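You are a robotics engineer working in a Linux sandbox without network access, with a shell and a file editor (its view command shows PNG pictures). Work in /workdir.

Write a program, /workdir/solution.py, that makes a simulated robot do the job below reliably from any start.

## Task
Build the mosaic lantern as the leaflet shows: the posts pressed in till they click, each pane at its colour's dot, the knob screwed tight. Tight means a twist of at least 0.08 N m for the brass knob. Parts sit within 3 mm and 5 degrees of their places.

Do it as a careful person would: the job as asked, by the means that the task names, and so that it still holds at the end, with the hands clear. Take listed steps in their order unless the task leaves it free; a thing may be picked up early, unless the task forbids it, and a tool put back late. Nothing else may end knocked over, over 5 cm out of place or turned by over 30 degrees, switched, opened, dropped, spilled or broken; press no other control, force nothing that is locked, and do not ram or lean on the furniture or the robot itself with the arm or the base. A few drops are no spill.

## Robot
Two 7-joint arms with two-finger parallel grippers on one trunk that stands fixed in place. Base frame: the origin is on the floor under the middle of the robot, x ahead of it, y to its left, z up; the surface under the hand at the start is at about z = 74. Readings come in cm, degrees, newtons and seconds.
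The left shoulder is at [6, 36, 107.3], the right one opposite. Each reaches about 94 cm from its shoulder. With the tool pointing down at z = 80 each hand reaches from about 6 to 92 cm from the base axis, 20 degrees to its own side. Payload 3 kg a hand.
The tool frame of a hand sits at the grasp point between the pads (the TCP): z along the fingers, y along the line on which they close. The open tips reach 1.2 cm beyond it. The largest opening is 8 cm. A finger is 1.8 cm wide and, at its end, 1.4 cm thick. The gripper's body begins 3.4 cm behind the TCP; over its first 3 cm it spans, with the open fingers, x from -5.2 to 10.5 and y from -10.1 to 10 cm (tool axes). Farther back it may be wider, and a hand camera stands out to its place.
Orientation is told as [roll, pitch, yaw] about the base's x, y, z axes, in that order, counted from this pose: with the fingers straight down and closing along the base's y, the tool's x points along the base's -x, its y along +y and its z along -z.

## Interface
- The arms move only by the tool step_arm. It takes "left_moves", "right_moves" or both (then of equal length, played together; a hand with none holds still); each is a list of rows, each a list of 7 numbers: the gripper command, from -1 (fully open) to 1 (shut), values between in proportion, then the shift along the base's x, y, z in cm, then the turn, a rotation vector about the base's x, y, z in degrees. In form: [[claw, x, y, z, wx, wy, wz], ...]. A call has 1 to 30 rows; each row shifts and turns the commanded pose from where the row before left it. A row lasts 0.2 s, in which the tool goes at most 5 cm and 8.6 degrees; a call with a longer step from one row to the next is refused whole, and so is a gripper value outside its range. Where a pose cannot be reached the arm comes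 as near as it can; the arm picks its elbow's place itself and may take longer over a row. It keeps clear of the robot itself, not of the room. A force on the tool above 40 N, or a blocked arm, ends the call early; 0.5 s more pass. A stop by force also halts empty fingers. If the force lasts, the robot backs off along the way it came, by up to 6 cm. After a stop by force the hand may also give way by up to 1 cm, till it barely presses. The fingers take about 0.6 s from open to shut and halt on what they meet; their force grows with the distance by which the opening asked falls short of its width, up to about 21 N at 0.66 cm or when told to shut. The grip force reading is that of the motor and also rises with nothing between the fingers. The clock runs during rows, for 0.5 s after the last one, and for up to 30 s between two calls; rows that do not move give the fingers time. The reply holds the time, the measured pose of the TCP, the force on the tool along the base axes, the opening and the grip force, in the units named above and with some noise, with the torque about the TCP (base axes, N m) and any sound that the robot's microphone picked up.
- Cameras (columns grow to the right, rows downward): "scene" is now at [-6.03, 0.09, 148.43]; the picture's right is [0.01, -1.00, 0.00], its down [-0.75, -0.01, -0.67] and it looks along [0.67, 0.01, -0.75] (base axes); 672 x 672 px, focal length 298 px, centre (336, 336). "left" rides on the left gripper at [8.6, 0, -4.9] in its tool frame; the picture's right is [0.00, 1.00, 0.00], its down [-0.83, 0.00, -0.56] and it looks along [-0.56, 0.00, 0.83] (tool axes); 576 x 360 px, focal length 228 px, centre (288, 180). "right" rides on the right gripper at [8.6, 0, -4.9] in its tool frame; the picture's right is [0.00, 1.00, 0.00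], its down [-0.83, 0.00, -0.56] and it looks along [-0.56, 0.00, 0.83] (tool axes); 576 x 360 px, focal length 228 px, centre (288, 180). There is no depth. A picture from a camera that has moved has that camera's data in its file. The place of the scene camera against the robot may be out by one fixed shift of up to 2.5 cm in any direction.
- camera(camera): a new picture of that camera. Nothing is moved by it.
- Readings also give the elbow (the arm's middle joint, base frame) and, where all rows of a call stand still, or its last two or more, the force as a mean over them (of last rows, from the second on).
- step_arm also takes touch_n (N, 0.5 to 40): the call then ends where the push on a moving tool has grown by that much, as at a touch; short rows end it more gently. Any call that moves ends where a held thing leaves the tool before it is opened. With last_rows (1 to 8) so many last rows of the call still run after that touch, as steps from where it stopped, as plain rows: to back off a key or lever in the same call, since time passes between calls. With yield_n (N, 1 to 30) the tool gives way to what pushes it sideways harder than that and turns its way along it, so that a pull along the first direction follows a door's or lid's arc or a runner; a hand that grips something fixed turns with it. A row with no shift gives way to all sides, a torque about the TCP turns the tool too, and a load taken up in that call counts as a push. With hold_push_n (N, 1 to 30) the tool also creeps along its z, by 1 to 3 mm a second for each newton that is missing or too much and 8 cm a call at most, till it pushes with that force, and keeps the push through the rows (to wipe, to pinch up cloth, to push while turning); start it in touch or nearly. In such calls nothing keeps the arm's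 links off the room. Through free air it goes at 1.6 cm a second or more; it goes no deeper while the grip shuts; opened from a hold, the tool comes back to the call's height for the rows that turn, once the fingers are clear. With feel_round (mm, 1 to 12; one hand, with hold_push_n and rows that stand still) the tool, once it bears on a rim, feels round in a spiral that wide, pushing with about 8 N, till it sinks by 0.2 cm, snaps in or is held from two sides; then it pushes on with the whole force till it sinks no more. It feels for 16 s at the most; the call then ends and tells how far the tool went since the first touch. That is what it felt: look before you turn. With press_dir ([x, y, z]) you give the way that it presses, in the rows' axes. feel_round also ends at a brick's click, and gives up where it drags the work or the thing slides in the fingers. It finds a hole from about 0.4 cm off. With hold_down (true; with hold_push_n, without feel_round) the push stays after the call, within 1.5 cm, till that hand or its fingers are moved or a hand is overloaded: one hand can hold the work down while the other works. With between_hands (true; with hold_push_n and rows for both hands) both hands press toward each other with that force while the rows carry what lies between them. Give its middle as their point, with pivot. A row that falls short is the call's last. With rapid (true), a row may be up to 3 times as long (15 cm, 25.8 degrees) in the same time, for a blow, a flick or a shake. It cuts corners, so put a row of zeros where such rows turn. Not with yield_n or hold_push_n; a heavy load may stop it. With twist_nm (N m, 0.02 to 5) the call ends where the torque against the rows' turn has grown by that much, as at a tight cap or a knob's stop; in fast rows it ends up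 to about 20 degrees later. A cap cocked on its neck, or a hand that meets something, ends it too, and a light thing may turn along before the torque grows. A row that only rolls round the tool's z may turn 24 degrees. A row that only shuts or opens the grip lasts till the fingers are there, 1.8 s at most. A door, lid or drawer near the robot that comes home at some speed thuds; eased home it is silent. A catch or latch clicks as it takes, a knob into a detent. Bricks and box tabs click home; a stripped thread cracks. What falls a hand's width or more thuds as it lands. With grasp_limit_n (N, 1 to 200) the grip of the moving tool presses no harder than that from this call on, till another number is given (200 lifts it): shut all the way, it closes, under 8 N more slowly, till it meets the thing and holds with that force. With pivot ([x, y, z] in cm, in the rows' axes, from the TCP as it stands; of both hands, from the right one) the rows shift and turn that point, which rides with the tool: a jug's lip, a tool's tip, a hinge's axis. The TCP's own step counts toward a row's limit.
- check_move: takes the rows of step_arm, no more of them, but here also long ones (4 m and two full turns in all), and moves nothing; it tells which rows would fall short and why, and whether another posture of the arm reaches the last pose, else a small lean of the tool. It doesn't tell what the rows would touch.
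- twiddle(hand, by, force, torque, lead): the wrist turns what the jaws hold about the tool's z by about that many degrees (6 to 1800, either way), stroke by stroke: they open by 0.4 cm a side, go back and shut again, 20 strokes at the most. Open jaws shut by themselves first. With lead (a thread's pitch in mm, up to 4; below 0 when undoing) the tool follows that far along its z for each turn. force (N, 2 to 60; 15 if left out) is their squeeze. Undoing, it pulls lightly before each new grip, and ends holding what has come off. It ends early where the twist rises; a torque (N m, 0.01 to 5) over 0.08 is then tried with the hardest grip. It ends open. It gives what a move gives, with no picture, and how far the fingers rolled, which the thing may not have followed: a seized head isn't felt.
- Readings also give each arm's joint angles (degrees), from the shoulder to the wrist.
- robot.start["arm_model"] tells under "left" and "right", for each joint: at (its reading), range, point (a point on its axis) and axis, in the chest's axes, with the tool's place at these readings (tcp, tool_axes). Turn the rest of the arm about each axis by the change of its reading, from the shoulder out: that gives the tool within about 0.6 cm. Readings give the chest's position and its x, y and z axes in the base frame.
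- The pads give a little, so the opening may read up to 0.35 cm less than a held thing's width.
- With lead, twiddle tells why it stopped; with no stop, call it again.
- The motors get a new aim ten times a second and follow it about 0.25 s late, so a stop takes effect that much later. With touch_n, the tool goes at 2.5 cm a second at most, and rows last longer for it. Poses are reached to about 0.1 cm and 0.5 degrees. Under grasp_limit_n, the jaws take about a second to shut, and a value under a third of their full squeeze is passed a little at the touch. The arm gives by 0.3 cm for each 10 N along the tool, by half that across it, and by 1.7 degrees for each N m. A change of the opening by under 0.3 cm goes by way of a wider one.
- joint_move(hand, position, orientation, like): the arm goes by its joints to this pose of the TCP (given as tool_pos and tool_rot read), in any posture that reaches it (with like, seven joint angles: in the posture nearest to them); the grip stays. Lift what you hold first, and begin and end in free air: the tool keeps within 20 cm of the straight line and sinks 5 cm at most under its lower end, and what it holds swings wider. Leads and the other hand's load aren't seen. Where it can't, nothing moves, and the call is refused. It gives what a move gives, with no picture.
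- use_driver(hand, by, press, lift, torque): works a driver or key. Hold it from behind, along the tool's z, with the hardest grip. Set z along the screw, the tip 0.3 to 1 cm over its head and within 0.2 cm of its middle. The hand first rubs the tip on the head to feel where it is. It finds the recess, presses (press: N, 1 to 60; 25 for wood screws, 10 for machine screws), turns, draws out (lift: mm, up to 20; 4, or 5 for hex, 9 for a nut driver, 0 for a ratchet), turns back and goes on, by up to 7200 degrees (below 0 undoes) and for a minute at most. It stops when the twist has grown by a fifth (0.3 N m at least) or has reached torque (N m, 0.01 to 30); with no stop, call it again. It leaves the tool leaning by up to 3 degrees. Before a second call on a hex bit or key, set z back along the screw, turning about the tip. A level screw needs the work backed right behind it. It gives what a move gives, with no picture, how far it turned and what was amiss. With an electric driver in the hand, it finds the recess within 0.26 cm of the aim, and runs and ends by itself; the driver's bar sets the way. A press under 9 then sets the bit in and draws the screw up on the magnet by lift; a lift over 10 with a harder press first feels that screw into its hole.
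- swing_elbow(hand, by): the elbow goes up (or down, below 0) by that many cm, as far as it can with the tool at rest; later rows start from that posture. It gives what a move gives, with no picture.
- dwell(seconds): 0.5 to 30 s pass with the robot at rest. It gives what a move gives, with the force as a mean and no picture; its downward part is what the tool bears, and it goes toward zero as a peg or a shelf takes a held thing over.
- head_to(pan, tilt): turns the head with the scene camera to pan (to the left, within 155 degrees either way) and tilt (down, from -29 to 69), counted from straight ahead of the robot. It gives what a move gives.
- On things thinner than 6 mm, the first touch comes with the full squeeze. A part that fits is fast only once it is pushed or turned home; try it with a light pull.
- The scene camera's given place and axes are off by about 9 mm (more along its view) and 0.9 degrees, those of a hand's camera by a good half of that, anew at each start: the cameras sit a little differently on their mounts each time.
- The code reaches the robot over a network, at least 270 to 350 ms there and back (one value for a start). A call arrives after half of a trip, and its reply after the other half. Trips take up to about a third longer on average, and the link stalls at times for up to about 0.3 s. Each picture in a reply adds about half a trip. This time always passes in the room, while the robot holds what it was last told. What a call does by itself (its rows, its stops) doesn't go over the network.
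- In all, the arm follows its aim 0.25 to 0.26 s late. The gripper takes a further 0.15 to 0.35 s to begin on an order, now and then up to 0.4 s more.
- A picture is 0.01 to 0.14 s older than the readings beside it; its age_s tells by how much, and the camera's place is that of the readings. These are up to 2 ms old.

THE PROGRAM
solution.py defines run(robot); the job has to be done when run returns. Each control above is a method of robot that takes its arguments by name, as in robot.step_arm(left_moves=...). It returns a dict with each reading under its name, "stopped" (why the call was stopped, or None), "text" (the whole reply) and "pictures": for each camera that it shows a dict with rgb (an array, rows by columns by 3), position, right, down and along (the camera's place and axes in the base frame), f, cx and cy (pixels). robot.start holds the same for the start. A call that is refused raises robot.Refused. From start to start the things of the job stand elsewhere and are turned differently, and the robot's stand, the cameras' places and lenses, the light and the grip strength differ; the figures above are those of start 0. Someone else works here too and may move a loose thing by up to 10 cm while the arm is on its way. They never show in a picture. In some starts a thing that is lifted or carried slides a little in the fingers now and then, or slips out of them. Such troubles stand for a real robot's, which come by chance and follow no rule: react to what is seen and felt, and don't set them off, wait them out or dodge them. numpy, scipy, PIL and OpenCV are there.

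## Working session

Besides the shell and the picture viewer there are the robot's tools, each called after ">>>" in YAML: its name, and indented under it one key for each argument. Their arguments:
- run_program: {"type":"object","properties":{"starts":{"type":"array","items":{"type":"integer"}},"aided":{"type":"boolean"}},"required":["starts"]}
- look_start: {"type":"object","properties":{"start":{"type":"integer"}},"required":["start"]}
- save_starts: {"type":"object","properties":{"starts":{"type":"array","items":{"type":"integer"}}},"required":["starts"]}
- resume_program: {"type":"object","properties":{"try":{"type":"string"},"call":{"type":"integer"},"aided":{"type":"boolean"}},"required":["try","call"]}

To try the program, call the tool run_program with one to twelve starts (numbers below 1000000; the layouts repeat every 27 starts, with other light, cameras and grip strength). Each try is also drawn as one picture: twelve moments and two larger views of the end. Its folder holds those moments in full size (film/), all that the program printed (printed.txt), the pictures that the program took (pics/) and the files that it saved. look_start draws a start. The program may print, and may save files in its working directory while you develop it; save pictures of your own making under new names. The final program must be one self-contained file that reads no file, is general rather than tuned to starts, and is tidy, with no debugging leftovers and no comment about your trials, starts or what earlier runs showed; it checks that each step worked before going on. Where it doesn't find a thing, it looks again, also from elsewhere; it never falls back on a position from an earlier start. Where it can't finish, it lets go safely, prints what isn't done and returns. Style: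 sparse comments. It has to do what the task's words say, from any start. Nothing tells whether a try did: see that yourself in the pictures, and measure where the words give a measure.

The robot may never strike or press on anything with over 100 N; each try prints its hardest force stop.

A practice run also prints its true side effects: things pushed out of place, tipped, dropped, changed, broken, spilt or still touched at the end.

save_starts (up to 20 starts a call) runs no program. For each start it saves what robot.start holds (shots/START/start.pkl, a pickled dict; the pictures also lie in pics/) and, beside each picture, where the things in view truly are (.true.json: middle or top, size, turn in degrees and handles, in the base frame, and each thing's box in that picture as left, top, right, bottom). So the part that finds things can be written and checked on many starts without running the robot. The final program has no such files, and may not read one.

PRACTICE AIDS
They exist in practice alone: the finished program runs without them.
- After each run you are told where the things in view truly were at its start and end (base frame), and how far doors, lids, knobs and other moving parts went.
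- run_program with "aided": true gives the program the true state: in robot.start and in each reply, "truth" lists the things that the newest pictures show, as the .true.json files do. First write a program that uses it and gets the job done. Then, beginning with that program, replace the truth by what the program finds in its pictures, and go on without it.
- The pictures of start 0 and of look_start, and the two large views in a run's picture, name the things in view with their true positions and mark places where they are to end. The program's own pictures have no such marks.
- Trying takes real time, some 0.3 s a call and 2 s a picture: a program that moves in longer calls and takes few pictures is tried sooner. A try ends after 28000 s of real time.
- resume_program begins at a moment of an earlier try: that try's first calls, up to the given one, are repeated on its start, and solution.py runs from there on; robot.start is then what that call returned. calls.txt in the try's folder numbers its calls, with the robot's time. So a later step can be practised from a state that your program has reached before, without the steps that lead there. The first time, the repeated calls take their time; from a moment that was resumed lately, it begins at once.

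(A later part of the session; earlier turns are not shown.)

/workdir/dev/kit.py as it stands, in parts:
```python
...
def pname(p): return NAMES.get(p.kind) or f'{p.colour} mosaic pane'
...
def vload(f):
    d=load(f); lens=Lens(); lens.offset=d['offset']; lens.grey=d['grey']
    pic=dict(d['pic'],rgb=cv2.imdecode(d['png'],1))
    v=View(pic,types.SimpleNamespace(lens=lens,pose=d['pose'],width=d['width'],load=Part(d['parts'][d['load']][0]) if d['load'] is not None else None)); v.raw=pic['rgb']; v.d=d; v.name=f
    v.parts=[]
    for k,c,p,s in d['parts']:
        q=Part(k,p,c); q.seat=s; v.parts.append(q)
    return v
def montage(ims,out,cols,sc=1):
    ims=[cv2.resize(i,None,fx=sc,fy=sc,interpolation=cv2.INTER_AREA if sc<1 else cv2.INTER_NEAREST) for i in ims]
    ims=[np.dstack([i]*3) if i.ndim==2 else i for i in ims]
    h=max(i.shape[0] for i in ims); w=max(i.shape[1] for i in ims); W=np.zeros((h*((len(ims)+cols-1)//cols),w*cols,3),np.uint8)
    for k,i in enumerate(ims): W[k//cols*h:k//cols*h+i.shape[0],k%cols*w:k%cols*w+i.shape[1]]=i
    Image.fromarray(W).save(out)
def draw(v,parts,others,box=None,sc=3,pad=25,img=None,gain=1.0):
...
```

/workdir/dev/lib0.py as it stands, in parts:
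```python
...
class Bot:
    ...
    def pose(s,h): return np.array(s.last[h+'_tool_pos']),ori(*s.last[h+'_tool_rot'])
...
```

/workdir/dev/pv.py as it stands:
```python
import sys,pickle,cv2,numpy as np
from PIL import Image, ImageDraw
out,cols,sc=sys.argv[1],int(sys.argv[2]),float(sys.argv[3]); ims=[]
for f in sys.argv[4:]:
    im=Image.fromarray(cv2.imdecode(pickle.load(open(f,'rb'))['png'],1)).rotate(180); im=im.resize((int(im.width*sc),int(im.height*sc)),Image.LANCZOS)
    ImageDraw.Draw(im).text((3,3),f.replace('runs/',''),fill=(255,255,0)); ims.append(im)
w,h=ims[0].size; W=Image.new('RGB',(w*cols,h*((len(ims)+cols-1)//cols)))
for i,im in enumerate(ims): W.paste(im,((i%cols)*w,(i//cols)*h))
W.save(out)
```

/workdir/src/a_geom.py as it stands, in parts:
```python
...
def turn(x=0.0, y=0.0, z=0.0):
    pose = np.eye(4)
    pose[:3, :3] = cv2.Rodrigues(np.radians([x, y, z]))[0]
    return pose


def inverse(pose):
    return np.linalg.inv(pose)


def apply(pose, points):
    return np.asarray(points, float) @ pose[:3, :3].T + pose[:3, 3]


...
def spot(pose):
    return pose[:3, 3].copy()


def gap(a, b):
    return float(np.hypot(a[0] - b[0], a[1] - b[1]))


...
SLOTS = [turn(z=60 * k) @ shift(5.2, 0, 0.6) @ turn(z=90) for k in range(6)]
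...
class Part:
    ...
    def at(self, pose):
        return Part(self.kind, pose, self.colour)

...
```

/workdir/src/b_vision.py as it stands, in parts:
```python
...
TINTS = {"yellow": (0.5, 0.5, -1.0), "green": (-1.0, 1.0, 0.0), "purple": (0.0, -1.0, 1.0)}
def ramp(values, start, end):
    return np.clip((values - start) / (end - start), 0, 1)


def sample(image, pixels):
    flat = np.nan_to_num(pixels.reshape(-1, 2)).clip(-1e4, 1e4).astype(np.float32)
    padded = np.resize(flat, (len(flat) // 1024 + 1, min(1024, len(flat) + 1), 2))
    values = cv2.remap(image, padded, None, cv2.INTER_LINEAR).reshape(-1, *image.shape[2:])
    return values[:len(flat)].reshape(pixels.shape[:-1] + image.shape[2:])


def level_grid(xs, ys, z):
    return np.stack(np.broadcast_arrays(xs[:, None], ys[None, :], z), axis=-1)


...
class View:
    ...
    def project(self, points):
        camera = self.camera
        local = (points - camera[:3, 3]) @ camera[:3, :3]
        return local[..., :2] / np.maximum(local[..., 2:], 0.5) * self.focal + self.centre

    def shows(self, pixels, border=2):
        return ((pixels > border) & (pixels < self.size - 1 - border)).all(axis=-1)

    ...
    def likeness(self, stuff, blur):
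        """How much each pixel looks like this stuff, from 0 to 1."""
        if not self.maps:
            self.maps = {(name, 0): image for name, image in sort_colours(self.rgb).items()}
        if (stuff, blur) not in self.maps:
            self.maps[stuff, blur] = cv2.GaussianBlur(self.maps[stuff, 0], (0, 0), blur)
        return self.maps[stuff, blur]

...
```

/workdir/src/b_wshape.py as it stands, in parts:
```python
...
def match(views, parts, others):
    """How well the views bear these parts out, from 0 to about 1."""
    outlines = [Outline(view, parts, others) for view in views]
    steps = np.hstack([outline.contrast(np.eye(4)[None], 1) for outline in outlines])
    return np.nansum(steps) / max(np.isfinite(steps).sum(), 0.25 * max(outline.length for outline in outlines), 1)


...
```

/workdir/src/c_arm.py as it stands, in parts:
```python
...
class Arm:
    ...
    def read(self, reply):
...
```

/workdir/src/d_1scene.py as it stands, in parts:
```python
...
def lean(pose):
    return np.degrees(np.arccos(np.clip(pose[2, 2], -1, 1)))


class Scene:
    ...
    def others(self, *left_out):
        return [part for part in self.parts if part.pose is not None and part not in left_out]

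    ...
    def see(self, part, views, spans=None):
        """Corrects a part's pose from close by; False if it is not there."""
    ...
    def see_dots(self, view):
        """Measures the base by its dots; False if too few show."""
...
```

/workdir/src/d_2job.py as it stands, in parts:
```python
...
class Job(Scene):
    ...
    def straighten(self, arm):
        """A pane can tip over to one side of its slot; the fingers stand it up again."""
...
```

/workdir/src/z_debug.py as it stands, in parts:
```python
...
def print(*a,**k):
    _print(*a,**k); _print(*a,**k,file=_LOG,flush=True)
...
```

>>> run_program:
  starts: [16,17,18,19,20,21,22,23]
  aided: true

```text
start 16: the program ran to its end; ended at 899 s after 359 calls; force stops 0; side effects: none; picture: runs/023_start16/film.png
truly, at the start (base frame, cm): lantern base middle [76.4, 1.6, 74.9], turned -90.0 degrees; pillar candle middle [59.2, -6.1, 77.3], turned 86.0 degrees; lantern roof middle [79.9, -22.0, 77.2], turned -121.0 degrees; yellow mosaic pane middle [78.6, 29.7, 79.4], turned 20.0 degrees; green mosaic pane middle [77.3, 33.0, 79.4], turned 20.0 degrees; purple mosaic pane middle [79.8, 26.3, 79.4], turned 20.0 degrees; yellow mosaic pane middle [82.4, 19.5, 79.4], turned 20.0 degrees; green mosaic pane middle [83.6, 16.2, 79.4], turned 20.0 degrees; purple mosaic pane middle [81.1, 22.9, 79.4], turned 20.0 degrees; brass knob middle [66.8, -10.6, 75.3], turned 64.0 degrees; brass post middle [65.1, 22.4, 79.8], turned -125.0 degrees; brass post middle [62.2, 18.3, 79.8], turned -125.0 degrees; brass post middle [59.3, 14.2, 79.8], turned -125.0 degrees; brass post middle [69.2, 19.5, 79.8], turned -125.0 degrees; brass post middle [66.3, 15.4, 79.8], turned -125.0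 degrees; brass post middle [63.4, 11.3, 79.8], turned -125.0 degrees
truly, at the end (base frame, cm): lantern base middle [65.1, -1.6, 74.9], turned -91.0 degrees; lantern roof middle [65.1, -1.5, 87.4], turned -90.0 degrees; green mosaic pane middle [59.9, -1.5, 79.6], turned -91.0 degrees; purple mosaic pane middle [62.4, -6.0, 79.6], turned -31.0 degrees; yellow mosaic pane middle [62.5, 2.9, 79.6], turned 29.0 degrees; purple mosaic pane middle [67.7, 3.0, 79.6], turned -31.0 degrees; brass knob middle [65.1, -1.5, 91.2], turned 51.0 degrees; brass post middle [65.0, -7.6, 79.9], turned -121.0 degrees; brass post middle [59.9, 1.5, 79.9], turned -136.0 degrees; brass post middle [65.1, 4.4, 79.9], turned -106.0 degrees; brass post middle [59.8, -4.5, 79.9], turned -121.0 degrees; post holder middle [64.2, 16.8, 74.9], turned -125.0 degrees; pane holder middle [80.4, 24.8, 74.9], turned -70.0 degrees; lithium cell middle [68.9, -43.2, 75.9], turned -90.0 degrees; lithium cell middle [68.9, -47.4, 75.9], turned 90.0 degrees; cell holder middle [68.9, -47.4, 74.7], turned -90.0 degrees

start 17: the program ran to its end; ended at 943 s after 390 calls; force stops 0; side effects: none; picture: runs/023_start17/film.png
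truly, at the start (base frame, cm): lantern base middle [76.6, 0.7, 74.9], turned -90.0 degrees; pillar candle middle [69.4, -17.9, 77.3], turned -14.0 degrees; lantern roof middle [84.9, -23.6, 77.2], turned -48.0 degrees; yellow mosaic pane middle [82.9, 28.4, 79.4], turned 0.0 degrees; green mosaic pane middle [82.9, 32.0, 79.4], turned 0.0 degrees; purple mosaic pane middle [82.9, 24.8, 79.4], turned 0.0 degrees; yellow mosaic pane middle [82.9, 17.6, 79.4], turned 0.0 degrees; green mosaic pane middle [82.9, 14.0, 79.4], turned 0.0 degrees; purple mosaic pane middle [82.9, 21.2, 79.4], turned 0.0 degrees; brass knob middle [62.3, -12.3, 75.3], turned -79.0 degrees; brass post middle [65.1, 25.1, 79.8], turned -94.0 degrees; brass post middle [64.8, 20.1, 79.8], turned -94.0 degrees; brass post middle [64.5, 15.1, 79.8], turned -94.0 degrees; brass post middle [70.1, 24.8, 79.8], turned -94.0 degrees; brass post middle [69.8, 19.8, 79.8], turned -94.0 degrees; brass post middle [69.5, 14.8, 79.8], turned -94.0 degrees
truly, at the end (base frame, cm): lantern base middle [67.9, 2.9, 74.9], turned -94.0 degrees; lantern roof middle [67.8, 2.9, 87.4], turned -33.0 degrees; yellow mosaic pane middle [70.1, -1.8, 79.6], turned 26.0 degrees; green mosaic pane middle [62.6, 3.2, 79.6], turned -94.0 degrees; purple mosaic pane middle [65.0, -1.4, 79.6], turned -33.0 degrees; yellow mosaic pane middle [65.5, 7.6, 79.6], turned 26.0 degrees; brass knob middle [67.8, 2.9, 91.2], turned -66.0 degrees; brass post middle [72.8, -0.4, 79.9], turned -94.0 degrees; brass post middle [67.4, -3.1, 79.9], turned -109.0 degrees; brass post middle [68.3, 8.9, 79.9], turned -94.0 degrees; brass post middle [62.5, 0.3, 79.9], turned -94.0 degrees; brass post middle [62.9, 6.3, 79.9], turned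 -79.0 degrees; post holder middle [67.3, 19.9, 74.9], turned -94.0 degrees; pane holder middle [82.9, 23.1, 74.9], turned -90.0 degrees; lithium cell middle [68.9, -43.2, 75.9], turned -90.0 degrees; lithium cell middle [68.9, -47.4, 75.9], turned 90.0 degrees
   search 90.9 candle True [70.  -8.8 74. ] ERR [-0.03  0.01  0.  ] tilt 0.0/0
   search 658.6 base False [67.8  2.9 74. ] ERR [-0.04 -0.01  0.  ] tilt 0.0/0
   search 669.1 base False [67.8  2.9 74. ] ERR [-0.04  0.01  0.  ] tilt 0.0/0
   search 683.6 base True [67.8  2.9 74. ] ERR [-0.04 -0.01  0.  ] tilt 0.0/0

start 18: the program ran to its end; ended at 1028 s after 434 calls; force stops 0; side effects: none; picture: runs/023_start18/film.png
truly, at the start (base frame, cm): lantern base middle [76.4, 8.7, 74.9], turned -90.0 degrees; pillar candle middle [64.8, -0.8, 77.3], turned 45.0 degrees; lantern roof middle [72.4, -19.5, 77.2], turned -37.0 degrees; yellow mosaic pane middle [82.9, 35.4, 79.4], turned 0.0 degrees; green mosaic pane middle [82.9, 39.0, 79.4], turned 0.0 degrees; purple mosaic pane middle [82.9, 31.8, 79.4], turned 0.0 degrees; yellow mosaic pane middle [82.9, 24.6, 79.4], turned 0.0 degrees; green mosaic pane middle [82.9, 21.0, 79.4], turned 0.0 degrees; purple mosaic pane middle [82.9, 28.2, 79.4], turned 0.0 degrees; brass knob middle [59.2, -2.7, 75.3], turned -115.0 degrees; brass post middle [67.0, 35.5, 79.8], turned -112.0 degrees; brass post middle [65.1, 30.8, 79.8], turned -112.0 degrees; brass post middle [63.2, 26.2, 79.8], turned -112.0 degrees; brass post middle [71.6, 33.6, 79.8], turned -112.0 degrees; brass post middle [69.7, 28.9, 79.8], turned -112.0 degrees; brass post middle [67.8, 24.3, 79.8], turned -112.0 degrees
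truly, at the end (base frame, cm): lantern base middle [62.9, 11.5, 74.9], turned -92.0 degrees; pillar candle middle [62.8, 11.5, 77.9], turned 48.0 degrees; lantern roof middle [62.9, 11.5, 87.4], turned -30.0 degrees; yellow mosaic pane middle [65.1, 7.2, 79.6], turned 28.0 degrees; green mosaic pane middle [57.7, 11.7, 79.6], turned -92.0 degrees; purple mosaic pane middle [60.1, 7.1, 79.6], turned -32.0 degrees; yellow mosaic pane middle [60.5, 16.1, 79.6], turned 28.0 degrees; brass knob middle [62.9, 11.5, 91.2], turned -116.0 degrees; brass post middle [62.6, 5.5, 79.9], turned -122.0 degrees; brass post middle [68.0, 8.3, 79.9], turned -152.0 degrees; brass post middle [57.8, 14.7, 79.9], turned -137.0 degrees; brass post middle [57.6, 8.7, 79.9], turned 177.0 degrees; brass post middle [63.1, 17.5, 79.9], turned -106.0 degrees; post holder middle [67.4, 29.9, 74.9], turned -112.0 degrees; lithium cell middle [68.9, -36.1, 75.9], turned -90.0 degrees; lithium cell middle [68.9, -40.3, 75.9], turned 90.0 degrees
   held 94.1 candle True q0.62 [ 0.   -0.04 -2.43] ERR [-0.1  -0.11  0.12] tilt 0.0/0
   held 787.2 roof True q0.70 [ 0.2   0.06 -0.43] ERR [ 0.1   0.02 -0.07] tilt 0.4/3

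start 19: the program ran to its end; ended at 995 s after 428 calls; force stops 0; side effects: none; picture: runs/023_start19/film.png
truly, at the start (base frame, cm): lantern base middle [77.0, -2.0, 74.9], turned -93.0 degrees; pillar candle middle [60.0, -12.3, 77.3], turned -138.0 degrees; lantern roof middle [79.4, -18.4, 77.2], turned -90.0 degrees; yellow mosaic pane middle [82.8, 28.0, 79.4], turned 5.0 degrees; green mosaic pane middle [82.5, 31.5, 79.4], turned 5.0 degrees; purple mosaic pane middle [83.1, 24.4, 79.4], turned 5.0 degrees; yellow mosaic pane middle [83.7, 17.2, 79.4], turned 5.0 degrees; green mosaic pane middle [84.0, 13.6, 79.4], turned 5.0 degrees; purple mosaic pane middle [83.4, 20.8, 79.4], turned 5.0 degrees; brass knob middle [64.7, -28.9, 75.3], turned 115.0 degrees; brass post middle [61.7, 29.2, 79.8], turned -84.0 degrees; brass post middle [62.3, 24.2, 79.8], turned -84.0 degrees; brass post middle [62.8, 19.2, 79.8], turned -84.0 degrees; brass post middle [66.7, 29.7, 79.8], turned -84.0 degrees; brass post middle [67.2, 24.7, 79.8], turned -84.0 degrees; brass post middle [67.7, 19.7, 79.8], turned -84.0 degrees
truly, at the end (base frame, cm): lantern base middle [68.3, 3.2, 74.9], turned -91.0 degrees; lantern roof middle [68.3, 3.3, 87.4], turned -90.0 degrees; yellow mosaic pane middle [70.8, -1.3, 79.6], turned 29.0 degrees; purple mosaic pane middle [65.6, -1.2, 79.6], turned -31.0 degrees; yellow mosaic pane middle [65.7, 7.8, 79.6], turned 29.0 degrees; green mosaic pane middle [63.1, 3.4, 79.6], turned -91.0 degrees; brass knob middle [68.3, 3.3, 91.2], turned 132.0 degrees; brass post middle [68.2, -2.8, 79.9], turned -76.0 degrees; brass post middle [68.4, 9.2, 79.9], turned -76.0 degrees; brass post middle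 [63.0, 0.3, 79.9], turned -91.0 degrees; brass post middle [63.2, 6.3, 79.9], turned -90.0 degrees; post holder middle [64.8, 24.5, 74.9], turned -84.0 degrees; pane holder middle [83.2, 22.8, 74.9], turned -85.0 degrees; lithium cell middle [68.9, -43.2, 75.9], turned -90.0 degrees; lithium cell middle [68.9, -47.4, 75.9], turned 90.0 degrees; cell holder middle [68.9, -47.4, 74.7], turned -90.0 degrees

start 20: the program ran to its end; ended at 545 s after 274 calls; force stops 0; side effects: wl pane green is still touched; picture: runs/023_start20/film.png
truly, at the start (base frame, cm): lantern base middle [76.4, 8.7, 74.9], turned -90.0 degrees; pillar candle middle [56.3, 5.6, 77.3], turned -152.0 degrees; lantern roof middle [70.7, -14.0, 77.2], turned 46.0 degrees; yellow mosaic pane middle [82.9, 35.4, 79.4], turned 0.0 degrees; green mosaic pane middle [82.9, 39.0, 79.4], turned 0.0 degrees; purple mosaic pane middle [82.9, 31.8, 79.4], turned 0.0 degrees; yellow mosaic pane middle [82.9, 24.6, 79.4], turned 0.0 degrees; green mosaic pane middle [82.9, 21.0, 79.4], turned 0.0 degrees; purple mosaic pane middle [82.9, 28.2, 79.4], turned 0.0 degrees; brass knob middle [57.3, -12.8, 75.3], turned -13.0 degrees; brass post middle [63.0, 31.2, 79.8], turned -125.0 degrees; brass post middle [60.2, 27.1, 79.8], turned -125.0 degrees; brass post middle [57.4, 22.9, 79.8], turned -125.0 degrees; brass post middle [67.2, 28.3, 79.8], turned -125.0 degrees; brass post middle [64.3, 24.2, 79.8], turned -125.0 degrees; brass post middle [61.5, 20.1, 79.8], turned -125.0 degrees
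truly, at the end (base frame, cm): lantern base middle [68.3, 4.1, 74.9], turned -94.0 degrees; pillar candle middle [68.2, 4.0, 77.9], turned -151.0 degrees; lantern roof middle [70.7, -14.0, 77.2], turned 46.0 degrees; yellow mosaic pane middle [70.5, -0.6, 79.6], turned 26.0 degrees; green mosaic pane middle [57.0, 37.5, 94.8], turned 0.0 degrees; purple mosaic pane middle [57.2, 30.6, 96.8], turned 0.0 degrees; yellow mosaic pane middle [66.0, 8.7, 79.6], turned 25.0 degrees; green mosaic pane middle [57.5, 18.9, 100.7], turned 0.0 degrees; purple mosaic pane middle [57.3, 27.2, 97.9], turned 0.0 degrees; brass knob middle [57.3, -12.8, 75.3], turned -13.0 degrees; brass post middle [67.8, -1.9, 79.9], turned -124.0 degrees; brass post middle [73.7, 6.7, 79.9], turned -124.0 degrees; brass post middle [73.3, 0.7, 79.9], turned -154.0 degrees; brass post middle [63.3, 7.4, 79.9], turned -139.0 degrees; brass post middle [62.9, 1.5, 79.9], turned 176.0 degrees; brass post middle [68.7, 10.0, 79.9], turned -154.0 degrees
   held 497.8 green pane True q0.84 [-0.    0.02  0.5 ] ERR [-0.1  -0.01  0.51] tilt 0.2/1
Not done: the green pane does not go in

start 21: the program ran to its end; ended at 584 s after 325 calls; force stops 0; side effects: none; picture: runs/023_start21/film.png
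truly, at the start (base frame, cm): lantern base middle [78.4, 2.7, 74.9], turned -86.0 degrees; pillar candle middle [61.0, 5.9, 77.3], turned 81.0 degrees; lantern roof middle [83.0, -14.8, 77.2], turned -90.0 degrees; yellow mosaic pane middle [85.8, 33.5, 79.4], turned 2.0 degrees; green mosaic pane middle [85.7, 37.1, 79.4], turned 2.0 degrees; purple mosaic pane middle [86.0, 29.9, 79.4], turned 2.0 degrees; yellow mosaic pane middle [86.2, 22.7, 79.4], turned 2.0 degrees; green mosaic pane middle [86.4, 19.1, 79.4], turned 2.0 degrees; purple mosaic pane middle [86.1, 26.3, 79.4], turned 2.0 degrees; brass knob middle [62.9, -25.4, 75.3], turned -107.0 degrees; brass post middle [71.9, 32.0, 79.8], turned -111.0 degrees; brass post middle [70.1, 27.3, 79.8], turned -111.0 degrees; brass post middle [68.3, 22.6, 79.8], turned -111.0 degrees; brass post middle [76.5, 30.2, 79.8], turned -111.0 degrees; brass post middle [74.8, 25.5, 79.8], turned -111.0 degrees; brass post middle [73.0, 20.8, 79.8], turned -111.0 degrees
truly, at the end (base frame, cm): lantern base middle [68.7, 3.6, 74.9], turned -88.0 degrees; pillar candle middle [68.7, 3.6, 77.9], turned 81.0 degrees; lantern roof middle [83.0, -14.8, 77.2], turned -90.0 degrees; yellow mosaic pane middle [85.7, 33.3, 79.4], turned 30.0 degrees; green mosaic pane middle [83.7, 36.7, 79.4], turned 31.0 degrees; purple mosaic pane middle [87.8, 30.0, 79.4], turned 31.0 degrees; yellow mosaic pane middle [91.1, 24.4, 79.4], turned 31.0 degrees; green mosaic pane middle [92.9, 21.3, 79.4], turned 31.0 degrees; purple mosaic pane middle [89.4, 27.2, 79.4], turned 31.0 degrees; brass knob middle [62.9, -25.4, 75.3], turned -107.0 degrees; brass post middle [68.9, -2.4, 79.9], turned -118.0 degrees; brass post middle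 [64.6, 30.2, 74.6], turned 21.0 degrees; brass post middle [74.0, 0.7, 79.9], turned -148.0 degrees; brass post middle [68.4, 9.5, 79.9], turned -148.0 degrees; brass post middle [63.6, 0.4, 79.9], turned -103.0 degrees; brass post middle [73.7, 6.7, 79.9], turned -102.0 degrees
!!STOP 93.2 travel<views_from<inspect<insert stopped in row 10 (left hand): the held thing left the tool; the commanded pose is now the measured one
the candle slipped out of the fingers
   search 100.9 candle True [62.2  7.2 74. ] ERR [-0.06  0.01  0.  ] tilt 0.0/0
!!STOP 219.6 travel<views_from<inspect<insert stopped in row 8 (left hand): the held thing left the tool; the commanded pose is now the measured one
the post slipped out of the fingers
   search 226.8 post True [79.3 31.1 74. ] ERR [-2.8  -0.85 -0.65] tilt 0.0/0
   search 392.2 post False [79.3 31.1 74. ] ERR [-14.7   -0.83   4.55] tilt 0.0/90
   search 400.3 post False [79.3 31.1 74. ] ERR [-11.55  -9.13   4.55] tilt 0.0/90
   search 409.2 post True [85.4 33.3 74. ] ERR [-19.35  -8.32   4.55] tilt 0.0/90
   search 441.6 post False [85.6 33.4 74. ] ERR [-20.99  -3.17   4.55] tilt 0.0/90
   search 449.9 post True [84.8 32.8 74. ] ERR [-15.   -13.72   4.55] tilt 0.0/90
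   search 467.5 post False [84.8 32.8 74. ] ERR [-20.15  -2.67   4.55] tilt 0.0/90
   search 475.4 post True [84.8 32.8 74. ] ERR [-15.08 -13.64   4.55] tilt 0.0/90
   search 491.6 post False [84.8 32.8 74. ] ERR [-20.18  -2.49   4.55] tilt 0.0/90
   search 499.6 post True [84.9 32.8 74. ] ERR [-18.13   9.48   4.55] tilt 0.0/90
   search 516.8 post False [84.9 32.8 74. ] ERR [-20.29  -2.63   4.55] tilt 0.0/90
   search 525.0 post True [84.8 32.8 74. ] ERR [-17.95   9.61   4.55] tilt 0.0/90
   search 541.6 post False [84.8 32.8 74. ] ERR [-20.19  -2.63   4.55] tilt 0.0/90
   search 550.0 post True [84.8 32.8 74. ] ERR [-15.08 -13.64   4.55] tilt 0.0/90
   search 566.5 post False [84.8 32.8 74. ] ERR [-20.16  -2.63   4.55] tilt 0.0/90
   search 574.7 post True [84.7 32.8 74. ] ERR [-17.97   9.41   4.55] tilt 0.0/90
Not done: the fingers cannot be brought round the post

start 22: the program ran to its end; ended at 712 s after 361 calls; force stops 0; side effects: none; picture: runs/023_start22/film.png
truly, at the start (base frame, cm): lantern base middle [76.7, -8.3, 74.9], turned -73.0 degrees; pillar candle middle [60.7, -18.7, 77.3], turned -55.0 degrees; lantern roof middle [79.4, -25.4, 77.2], turned -90.0 degrees; yellow mosaic pane middle [82.9, 21.3, 79.4], turned 0.0 degrees; green mosaic pane middle [82.9, 24.9, 79.4], turned 0.0 degrees; purple mosaic pane middle [82.9, 17.7, 79.4], turned 0.0 degrees; yellow mosaic pane middle [82.9, 10.5, 79.4], turned 0.0 degrees; green mosaic pane middle [82.9, 6.9, 79.4], turned 0.0 degrees; purple mosaic pane middle [82.9, 14.1, 79.4], turned 0.0 degrees; brass knob middle [60.3, -26.4, 75.3], turned -160.0 degrees; brass post middle [63.7, 20.6, 79.8], turned -101.0 degrees; brass post middle [62.8, 15.7, 79.8],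 turned -101.0 degrees; brass post middle [61.8, 10.7, 79.8], turned -101.0 degrees; brass post middle [68.6, 19.6, 79.8], turned -101.0 degrees; brass post middle [67.7, 14.7, 79.8], turned -101.0 degrees; brass post middle [66.8, 9.8, 79.8], turned -101.0 degrees
truly, at the end (base frame, cm): lantern base middle [64.7, -2.2, 74.9], turned -73.0 degrees; pillar candle middle [64.6, -2.2, 77.9], turned -52.0 degrees; lantern roof middle [79.4, -25.4, 77.2], turned -90.0 degrees; yellow mosaic pane middle [68.5, -5.8, 79.6], turned 47.0 degrees; green mosaic pane middle [59.7, -3.8, 79.6], turned -73.0 degrees; purple mosaic pane middle [82.9, 18.1, 79.4], turned 0.0 degrees; yellow mosaic pane middle [60.8, 1.3, 79.6], turned 47.0 degrees; green mosaic pane middle [69.6, -0.7, 79.6], turned -73.0 degrees; purple mosaic pane middle [65.8, 3.1, 79.6], turned -13.0 degrees; brass knob middle [60.3, -26.4, 75.3], turned -160.0 degrees; brass post middle [70.5, -3.6, 79.9], turned -88.0 degrees; brass post middle [66.4, -8.0, 79.9], turned -133.0 degrees; brass post middle [68.8, 2.2, 79.9], turned -118.0 degrees; brass post middle [60.6, -6.6, 79.9], turned -103.0 degrees; brass post middle [62.9, 3.5, 79.9], turned -103.0 degrees; brass post middle [58.8, -0.9, 79.9], turned -133.0 degrees
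Not done: a purple pane keeps leaning

start 23: the program ran to its end; ended at 1000 s after 438 calls; force stops 0; side effects: none; picture: runs/023_start23/film.png
truly, at the start (base frame, cm): lantern base middle [75.6, 1.6, 74.9], turned -99.0 degrees; pillar candle middle [57.8, 4.1, 77.3], turned -131.0 degrees; lantern roof middle [70.4, -21.6, 77.2], turned -72.0 degrees; yellow mosaic pane middle [82.9, 28.4, 79.4], turned 0.0 degrees; green mosaic pane middle [82.9, 32.0, 79.4], turned 0.0 degrees; purple mosaic pane middle [82.9, 24.8, 79.4], turned 0.0 degrees; yellow mosaic pane middle [82.9, 17.6, 79.4], turned 0.0 degrees; green mosaic pane middle [82.9, 14.0, 79.4], turned 0.0 degrees; purple mosaic pane middle [82.9, 21.2, 79.4], turned 0.0 degrees; brass knob middle [60.7, -34.7, 75.3], turned 47.0 degrees; brass post middle [61.3, 28.1, 79.8], turned -77.0 degrees; brass post middle [62.4, 23.2, 79.8], turned -77.0 degrees; brass post middle [63.6, 18.3, 79.8], turned -77.0 degrees; brass post middle [66.2, 29.2, 79.8], turned -77.0 degrees; brass post middle [67.3, 24.3, 79.8], turned -77.0 degrees; brass post middle [68.4, 19.4, 79.8], turned -77.0 degrees
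truly, at the end (base frame, cm): lantern base middle [68.2, 3.4, 74.9], turned -98.0 degrees; lantern roof middle [68.2, 3.4, 87.4], turned -37.0 degrees; yellow mosaic pane middle [70.1, -1.4, 79.6], turned 22.0 degrees; purple mosaic pane middle [64.9, -0.6, 79.6], turned -38.0 degrees; yellow mosaic pane middle [66.2, 8.2, 79.6], turned 22.0 degrees; green mosaic pane middle [63.0, 4.2, 79.6], turned -99.0 degrees; brass knob middle [68.2, 3.4, 91.2], turned 69.0 degrees; brass post middle [72.9, -0.3, 79.9], turned -84.0 degrees; brass post middle [67.3, -2.5, 79.9], turned -99.0 degrees; brass post middle [69.0, 9.4, 79.9], turned -83.0 degrees; brass post middle [62.6, 1.2, 79.9], turned -99.0 degrees; brass post middle [63.5, 7.2, 79.9], turned -84.0 degrees; post holder middle [64.9, 23.7, 74.9], turned -77.0 degrees; pane holder middle [82.9, 23.1, 74.9], turned -90.0 degrees; lithium cell middle [68.9, -43.2, 75.9], turned -90.0 degrees; lithium cell middle [68.9, -47.4, 75.9], turned 90.0 degrees
```

```bash
cd /workdir; grep -n "" runs/023_start20/log.txt | sed -n '/:47[0-9]\./,/:50[0-9]\./p' | cut -d: -f2- | cut -c1-190; echo; grep -E "see .* purple|ease_off|dots" runs/023_start22/log.txt | tail -32 | cut -c1-150 | head -16
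```

```text
472.6 l ease_off<straighten<fit_pane<attempt p[70.5, -0.51, 85.99] r[-0.1, -0.2, 25.9] F[-0.2, 0.4, 0.2] w1.73 j4 76.3 j7 63.7 
474.9 l see_panes<straighten<fit_pane<attempt p[66.81, 3.2, 93.97] r[-0.1, -0.2, 25.9] F[1.1, -0.6, -0.2] w1.73 j4 91.8 j7 61.8 
   PIC 49 straighten
   dots 474.9 True [68.277  4.032 74.   ] -4.24 ERR [0.05 0.05 0.  ] tilt 0.0/0
   see 474.9 yellow pane True q0.83 [-0.  0.  0.] lean 0.2 ERR [-0.02  0.01 -0.  ] tilt 0.2/0
   see 474.9 yellow pane True q0.79 [ 0. -0.  0.] lean 0.4 ERR [-0.01  0.04 -0.  ] tilt 0.4/0
478.1 l travel<reach_for<take<fit_pane p[82.95, 26.14, 97.59] r[-0.2, -4.8, -0.4] F[0.0, 0.2, 0.3] w1.73 j4 65.2 j7 14.0 
479.9 l reach_for<take<fit_pane<attempt p[83.0, 26.11, 89.36] r[0.0, -5.0, 0.4] F[-0.2, -0.9, -0.7] w1.73 j4 68.9 j7 15.7 
   PIC 50 reach_for
482.2 l reach_for<take<fit_pane<attempt p[83.05, 20.99, 89.52] r[0.4, -5.1, 0.3] F[-0.2, 0.3, -0.8] w1.73 j4 64.7 j7 19.4 
   PIC 51 reach_for
   see 482.2 rack True q0.40 [0.22 0.37 0.  ] lean 0.0 
   see 482.2 green pane True q0.80 [ 0.06  0.14 -0.  ] lean 1.8 ERR [-0.14 -0.03 -0.  ] tilt 1.8/2
484.5 l reach_for<take<fit_pane<attempt p[83.16, 20.91, 86.14] r[-0.1, -5.1, 1.4] F[0.4, -0.6, -0.2] w1.73 j4 64.3 j7 20.3 
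486.9 l reach_for<take<fit_pane<attempt p[82.86, 21.17, 82.69] r[-0.1, -5.1, 1.9] F[0.6, -0.1, -0.8] w1.73 j4 65.0 j7 21.9 
488.3 l settle<reach_for<take<fit_pane p[82.96, 21.15, 82.75] r[-0.1, -5.1, 1.8] F[0.1, 0.5, -0.6] w1.73 j4 64.6 j7 21.8 
489.6 l settle<reach_for<take<fit_pane p[83.06, 21.26, 82.8] r[-0.1, -5.1, 1.9] F[0.4, 0.2, 0.5] w1.73 j4 64.2 j7 21.6 
491.1 l jaws<take<fit_pane<attempt p[83.07, 21.25, 82.81] r[-0.1, -5.1, 1.6] F[0.2, 0.1, -0.2] w0.37 j4 64.2 j7 21.4 
492.8 l take<fit_pane<attempt p[83.06, 21.18, 85.19] r[-0.2, -4.8, 2.0] F[-0.1, 0.8, -1.6] w0.37 j4 64.3 j7 21.4 
497.8 l travel<views_from<inspect<insert p[76.52, 7.16, 98.12] r[0.1, -5.0, -94.3] F[-0.9, -0.2, -3.1] w0.37 j4 65.4 j7 -61.6 
   PIC 52 inspect
   held 497.8 green pane True q0.84 [-0.    0.02  0.5 ] ERR [-0.1  -0.01  0.51] tilt 0.2/1
   dots 497.8 True [68.262  4.014 74.   ] -4.24 ERR [-0.09  0.03  0.  ] tilt 0.0/0
500.4 l enter<insert<fit_pane<attempt p[73.48, 3.6, 94.28] r[-0.1, -5.3, -94.6] F[-0.6, 1.3, 6.4] w0.37 j4 73.5 j7 -57.6 

   dots 528.5 True [64.685 -2.237 74.   ] 17.18 ERR [0.01 0.04 0.  ] tilt 0.0/0
543.9 l ease_off<fit_pane<attempt p[65.83, 2.89, 85.85] r[-0.6, -9.5, -12.7] F[-0.6, 0.3, -0.2] w1.7 j4 102.9 j7 32.3 
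   dots 546.1 True [64.707 -2.258 74.   ] 17.18 ERR [-0.02  0.05  0.  ] tilt 0.0/0
   see 546.1 purple pane True q0.88 [0.01 0.03 0.  ] lean 2.1 ERR [-0.13  0.01 -0.  ] tilt 2.1/2
559.9 l ease_off<straighten<fit_pane<attempt p[68.52, -5.85, 86.1] r[0.0, -0.1, -133.1] F[0.5, 0.0, -0.6] w1.72 j4 70.5 j7 -83.2 
   dots 561.9 True [64.682 -2.22  74.   ] 17.13 ERR [-0.03 -0.    0.  ] tilt 0.0/0
   see 561.9 purple pane True q0.69 [0.   0.02 0.  ] lean 1.7 ERR [ 0.1  -0.06 -0.  ] tilt 1.7/2
574.4 l ease_off<straighten<fit_pane<attempt p[68.56, -5.75, 85.98] r[-0.1, -0.3, -132.8] F[0.0, 0.3, -0.6] w1.65 j4 70.3 j7 -83.3 
   dots 576.6 True [64.676 -2.256 74.   ] 17.15 ERR [-0.06 -0.02  0.  ] tilt 0.0/0
   see 576.6 purple pane True q0.71 [0.01 0.02 0.  ] lean 1.8 ERR [ 0.05 -0.09 -0.  ] tilt 1.8/2
591.9 l ease_off<straighten<fit_pane<attempt p[60.84, 1.25, 86.0] r[0.1, -0.1, 47.3] F[-0.9, -0.2, -0.1] w1.71 j4 104.3 j7 87.9 
   dots 594.1 True [64.714 -2.273 74.   ] 17.05 ERR [0.04 0.06 0.  ] tilt 0.0/0
   see 594.1 purple pane True q0.88 [0.01 0.03 0.  ] lean 2.4 ERR [-0.04  0.16 -0.  ] tilt 2.4/2
606.6 l ease_off<straighten<fit_pane<attempt p[65.96, 2.77, 86.1] r[0.2, -0.3, -12.9] F[0.0, 0.3, -1.4] w1.72 j4 94.3 j7 27.8 
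   dots 608.7 True [64.659 -2.269 74.   ] 17.24 ERR [0.02 0.08 0.  ] tilt 0.0/0
   see 608.7 purple pane True q0.87 [-0.01 -0.03  0.  ] lean 2.8 ERR [-0.07  0.08 -0.01] tilt 2.8/3
```

```bash
cd /workdir && grep -n "" runs/023_start21/log.txt | sed -n '/:21[2-9]\./,/:23[0-9]\./p' | cut -d: -f2- | cut -c1-190; ls runs/023_start20 | tail -8; ls runs/023_start21 | sed -n '28,40p'
```

```text
212.6 l reach_for<take<fit_post<attempt p[69.84, 27.28, 82.77] r[0.1, 0.2, -21.2] F[0.0, 0.4, -0.4] w2.42 j4 104.7 j7 -0.1 
213.9 l settle<reach_for<take<fit_post p[70.03, 27.29, 82.66] r[0.1, 0.2, -21.2] F[0.1, 0.3, -0.2] w2.42 j4 104.1 j7 -0.2 
215.3 l jaws<take<fit_post<attempt p[70.05, 27.26, 82.67] r[0.1, 0.2, -21.2] F[0.1, 0.2, -0.3] w1.01 j4 104.1 j7 -0.1 
217.1 l take<fit_post<attempt p[70.02, 27.25, 85.18] r[0.1, 0.2, -21.2] F[0.7, 0.0, -0.4] w1.01 j4 104.6 j7 -1.0 
219.6 l travel<views_from<inspect<insert p[69.74, 24.04, 97.8] r[0.0, 0.0, -21.8] F[0.0, -1.6, 0.3] w0.0 j4 101.7 j7 -3.0 stopped in row 8 (left hand): the held thing left the tool; the comm
the post slipped out of the fingers
220.7 l overview<find<attempt p[69.82, 24.32, 97.71] r[0.0, 0.0, -21.7] F[0.1, 0.7, -0.3] w0.0 j4 101.6 j7 -3.0 
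222.8 l travel<overview<find<attempt p[58.09, 18.92, 103.69] r[-0.2, -0.1, 0.0] F[0.0, -0.3, 0.2] w7.98 j4 121.3 j7 19.0 
   PIC 26 overview
224.4 r overview<find<attempt p[47.82, -42.18, 103.72] r[0.2, -0.3, 0.3] F[0.3, 0.2, -0.8] w7.97 j4 144.7 j7 -14.1 
226.8 r travel<overview<find<attempt p[58.31, -18.66, 104.06] r[0.0, -0.2, 0.1] F[0.3, -0.8, -0.4] w7.97 j4 120.5 j7 19.5 
   PIC 27 overview
   search 226.8 post True [79.3 31.1 74. ] ERR [-2.8  -0.85 -0.65] tilt 0.0/0
230.1 r travel<use<reach_for<take p[47.83, -42.09, 104.02] r[-0.2, 0.1, -0.2] F[-1.1, -0.7, 0.2] w7.97 j4 144.1 j7 -13.2 
v050_reach_for.pkl
v051_reach_for.pkl
v052_inspect.pkl
v053_inspect.pkl
v054_inspect.pkl
v055_inspect.pkl
v056_overview.pkl
v057_overview.pkl
v021_reach_for.pkl
v022_inspect.pkl
v023_reach_for.pkl
v024_inspect.pkl
v025_reach_for.pkl
v026_overview.pkl
v027_overview.pkl
v028_reach_for.pkl
v029_inspect.pkl
v030_reach_for.pkl
v031_inspect.pkl
v032_reach_for.pkl
v033_inspect.pkl
```

```bash
cd /workdir && python dev/pv.py /tmp/a.png 2 1.2 runs/023_start20/v05[0-2]* runs/023_start21/v026*; grep -E "see .* pane" runs/023_start22/log.txt | tail -55 | awk '{print $2,$3,$(NF-1),$NF}' | awk '{a[$1]=a[$1]" "$2":"$4} END {for(k in a) print k,a[k]}' | sort -n
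```

```text
506.4  green:0.4/0 yellow:0.3/0 yellow:0.2/0 green:0.1/0
515.0  purple:3.4/4
546.1  green:1.0/0 yellow:0.1/0 purple:2.1/2 yellow:2.4/0 green:0.2/0
561.9  green:0.1/0 yellow:2.0/0 purple:1.7/2 yellow:2.2/0 green:2.0/0
576.6  green:0.0/0 yellow:2.1/0 purple:1.8/2 yellow:2.1/0 green:2.0/0
594.1  green:0.4/0 yellow:0.2/0 purple:2.4/2 yellow:0.4/0 green:0.2/0
608.7  green:0.4/0 yellow:0.1/0 purple:2.8/3 yellow:2.5/0 green:0.3/0
624.7  green:0.4/0 yellow:0.0/0 purple:2.0/1 yellow:2.4/0 green:0.3/0
641.8  green:0.1/0 yellow:2.0/0 purple:1.5/1 yellow:2.1/0 green:2.0/0
658.1  green:0.1/0 yellow:2.2/0 purple:1.6/1 yellow:2.2/0 green:2.1/0
675.7  green:0.5/0 yellow:0.4/0 purple:2.4/1 yellow:0.3/0 green:0.2/0
691.3  green:0.3/0 yellow:0.2/0 purple:2.5/2 yellow:2.4/0 green:0.2/0
```

View /tmp/a.png

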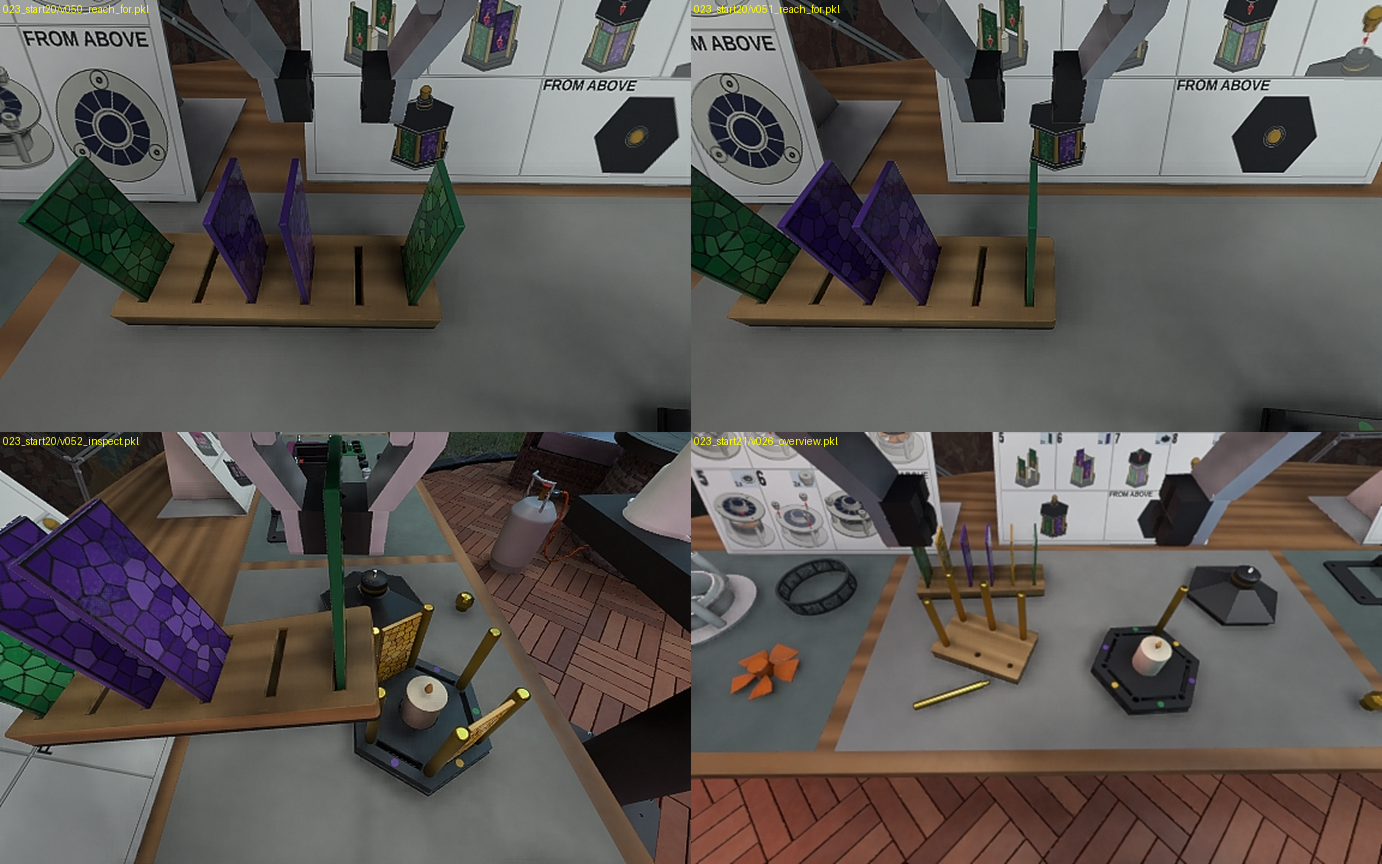

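```bash
cd /workdir && grep -B2 -A5 "dots 561.9\|dots 608.7" runs/023_start22/log.txt | cut -c1-130; cat > /tmp/t.py <<'E'
exec(open('/workdir/dev/kit.py').read())
fs=sorted(glob.glob('runs/023_start22/v*straighten.pkl')); ims=[]
for f in fs:
    v=vload(f)
    if abs(v.d['t']-561.9)>.2: continue
    S=Scene(); S.parts=v.parts; b=v.parts[0]
    ps=[q for q in v.parts if q.kind=='pane' and q.seat==0]
    for p in ps: p.pose=min((b.pose@s for s in SLOTS),key=lambda x:gap(spot(x),p.position))
    im0=draw(v,ps,[q for q in v.parts if q not in ps],(230,230),3)
    for p in ps: S.see(p,[v],(0,0,0,5.5,0,0)); print(p,lean(p.pose))
    ims+=[im0,draw(v,ps,[q for q in v.parts if q not in ps],(230,230),3,img=v.likeness('glass',1))]
montage(ims,'/tmp/a.png',2)
E
python /tmp/t.py
```

```text
561.9 l see_panes<straighten<fit_pane<attempt p[65.76, -0.98, 93.98] r[0.0, -0.2, -133.1] F[0.8, 0.1, 0.2] w1.72 j4 86.8 j7 -84.4 
   PIC 57 straighten
   dots 561.9 True [64.682 -2.22  74.   ] 17.13 ERR [-0.03 -0.    0.  ] tilt 0.0/0
   see 561.9 green pane True q0.72 [0. 0. 0.] lean 0.1 ERR [ 0.04 -0.03 -0.  ] tilt 0.1/0
   see 561.9 yellow pane True q0.52 [-0.02  0.02  0.  ] lean 2.0 ERR [ 0.06 -0.19 -0.  ] tilt 2.0/0
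   see 561.9 purple pane True q0.69 [0.   0.02 0.  ] lean 1.7 ERR [ 0.1  -0.06 -0.  ] tilt 1.7/2
   see 561.9 yellow pane True q0.40 [ 0.02 -0.02  0.  ] lean 2.2 ERR [ 0.03  0.2  -0.  ] tilt 2.2/0
   see 561.9 green pane True q0.66 [-0.02 -0.01  0.  ] lean 2.0 ERR [ 0.18 -0.05 -0.  ] tilt 2.0/0
--
608.7 l see_panes<straighten<fit_pane<attempt p[63.25, -2.0, 93.98] r[0.3, -0.3, -13.0] F[-0.3, 0.8, -0.2] w1.72 j4 92.6 j7 31.3 
   PIC 63 straighten
   dots 608.7 True [64.659 -2.269 74.   ] 17.24 ERR [0.02 0.08 0.  ] tilt 0.0/0
   see 608.7 green pane True q0.90 [0.01 0.   0.  ] lean 0.4 ERR [-0.    0.04 -0.  ] tilt 0.4/0
   see 608.7 yellow pane True q0.76 [ 0. -0.  0.] lean 0.1 ERR [-0.05  0.03 -0.  ] tilt 0.1/0
   see 608.7 purple pane True q0.87 [-0.01 -0.03  0.  ] lean 2.8 ERR [-0.07  0.08 -0.01] tilt 2.8/3
   see 608.7 yellow pane True q0.60 [ 0.02 -0.02  0.  ] lean 2.5 ERR [ 0.18 -0.09 -0.  ] tilt 2.5/0
   see 608.7 green pane True q0.81 [0. 0. 0.] lean 0.3 ERR [ 0.02  0.02 -0.  ] tilt 0.3/0
green pane 0.19250000000028883
yellow pane 1.7599999999998281
purple pane 1.5400000000000158
yellow pane 2.4749999999999717
green pane 2.00749999999988
```

View /tmp/a.png

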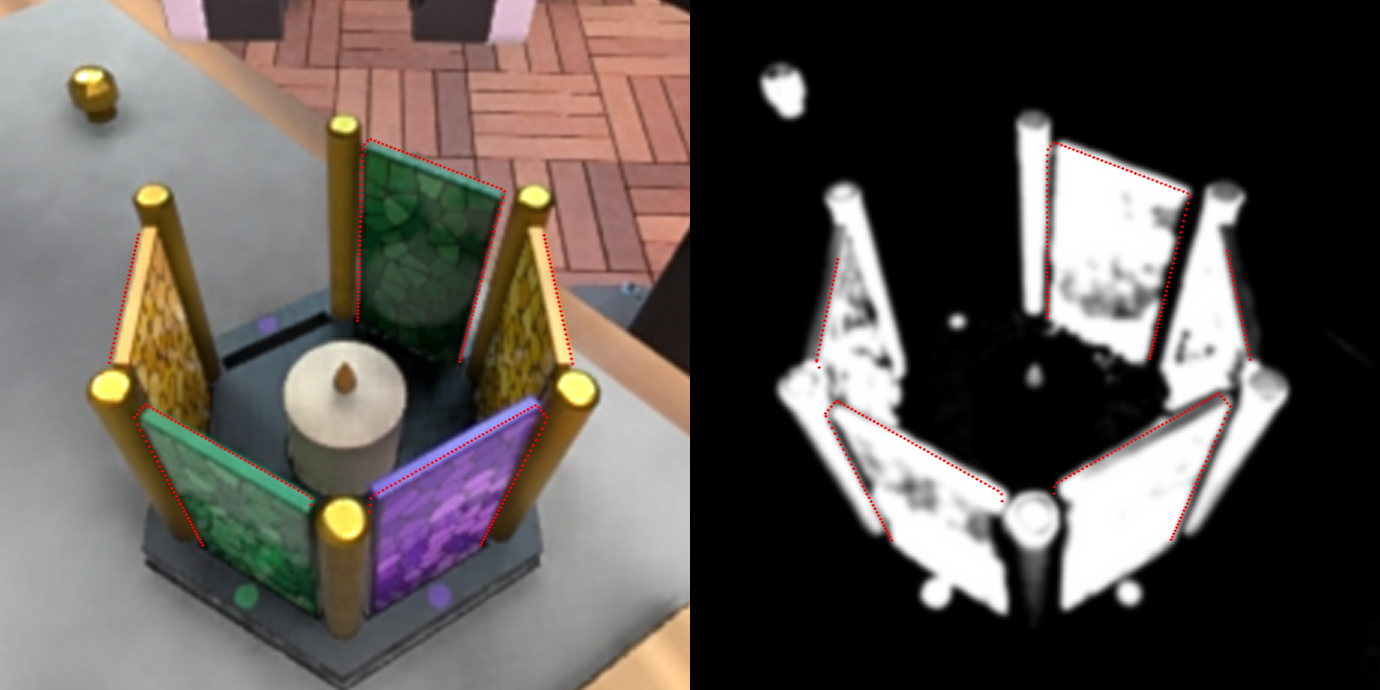

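```bash
cd /workdir && cat >> src/b_wshape.py <<'E'


def pane_lean(view, pane):
    """How far an upright pane's model must tip to put its top face on the strip seen there, and how plain that is."""
    across = np.arange(-56, 57) * 0.025
    pixels = view.project(apply(pane.pose, level_grid(np.linspace(-1.5, 1.5, 21), across, 10.0)))
    profile = np.log(np.median(sample(view.rgb, pixels), axis=0) + 0.1)
    edges = np.linalg.norm(profile[6:] - profile[:-6], axis=1)
    tinted = ramp(profile[11:-11] @ TINTS[pane.colour], 0.03, 0.25)
    scores = np.sqrt(edges[16:] * edges[:-16]) * tinted * view.shows(pixels).all()
    return -np.degrees(across[11 + scores.argmax()] / 10), scores.max()
E
cat > dev/t_lean.py <<'E'
exec(open('/workdir/dev/kit.py').read())
R=[];F=[]
for run in sorted(sum((glob.glob(f'runs/{r}_*') for r in sys.argv[1:]),[])):
    for f in sorted(glob.glob(run+'/v*straighten.pkl')):
        v=vload(f); b=v.parts[0]; S=Scene(); S.parts=v.parts; S.base=b; S.colours=v.d['colours']; S.see_dots(v)
        for p in [q for q in v.parts if q.kind=='pane' and q.seat==0]:
            p.pose=min((b.pose@s for s in SLOTS),key=lambda x:gap(spot(x),p.position))
            ts=[t for t in v.d['truth'] if t['name']==pname(p) and np.linalg.norm(t['centre']-p.middle)<1]
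            if not ts: continue
            a,q=pane_lean(v,p); off=apply(inverse(p.pose),ts[0]['centre'])[1]
            R.append([abs(a)-ts[0]['tilt'],-np.radians(a)*5-off,q,a,ts[0]['tilt'],match([v],[p.at(p.pose@turn(x=a))],S.others(p))]); F.append((f[5:-15],p.colour))
R=np.array(R); print(len(R),'sd',R.std(0),'q',np.percentile(R[:,2],[0,1,5,50]),'match',np.percentile(R[:,5],[0,1,5,50]),'n>1',(abs(R[:,0])>1).sum())
for i in np.argsort(-np.abs(R[:,1]))[:12]: print(F[i],R[i])
print('weak'); 
for i in np.argsort(R[:,2])[:5]: print(F[i],R[i])
E
python dev/t_lean.py 021 022 023; grep -n "49[0-3]\.\|48[89]\." runs/023_start20/calls.txt | cut -c1-250
```

```text
572 sd [0.708 0.081 0.179 1.135 0.928 0.181] q [0.278 0.303 0.371 0.564] match [-0.015  0.084  0.406  0.78 ] n>1 19
('022_start17/v051', 'purple') [-0.989  0.668  0.521 -4.011  5.     0.038]
('023_start19/v039', 'yellow') [ 6.446  0.606  0.559 -6.446  0.     0.05 ]
('022_start17/v053', 'purple') [ 6.446 -0.589  0.519  6.446  0.    -0.015]
('022_start17/v034', 'yellow') [ 6.016  0.543  0.49  -6.016  0.     0.048]
('023_start23/v061', 'yellow') [ 6.446  0.529  0.647 -6.446  0.     0.105]
('022_start17/v045', 'green') [ 5.443 -0.509  0.384  5.443  0.     0.087]
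('023_start17/v058', 'green') [ 5.873 -0.461  0.412  5.873  0.     0.094]
('023_start23/v041', 'yellow') [ 2.44   0.286  0.665 -4.44   2.     0.076]
('023_start18/v061', 'green') [-2.427  0.27   0.542  0.573  3.     0.107]
('023_start19/v047', 'green') [ 1.862  0.254  0.4   -1.862  0.     0.044]
('023_start22/v047', 'green') [ 2.005  0.191  0.681 -2.005  0.     0.353]
('022_start14/v044', 'green') [-1.997  0.188  0.464  1.003  3.     0.09 ]
weak
('023_start16/v064', 'purple') [ 0.573  0.11   0.278 -0.573  0.     0.872]
('023_start16/v058', 'yellow') [ 0.286 -0.022  0.282 -0.286  0.     0.547]
('023_start16/v046', 'yellow') [ 0.286  0.027  0.288 -0.286  0.     0.429]
('023_start16/v062', 'purple') [ 0.143 -0.008  0.291 -0.143  0.     0.912]
('023_start16/v062', 'yellow') [ 0.286  0.009  0.299 -0.286  0.     0.52 ]
238:238 488.3 s step_arm
239:239 489.6 s step_arm
240:240 491.1 s step_arm
241:241 492.8 s step_arm
```

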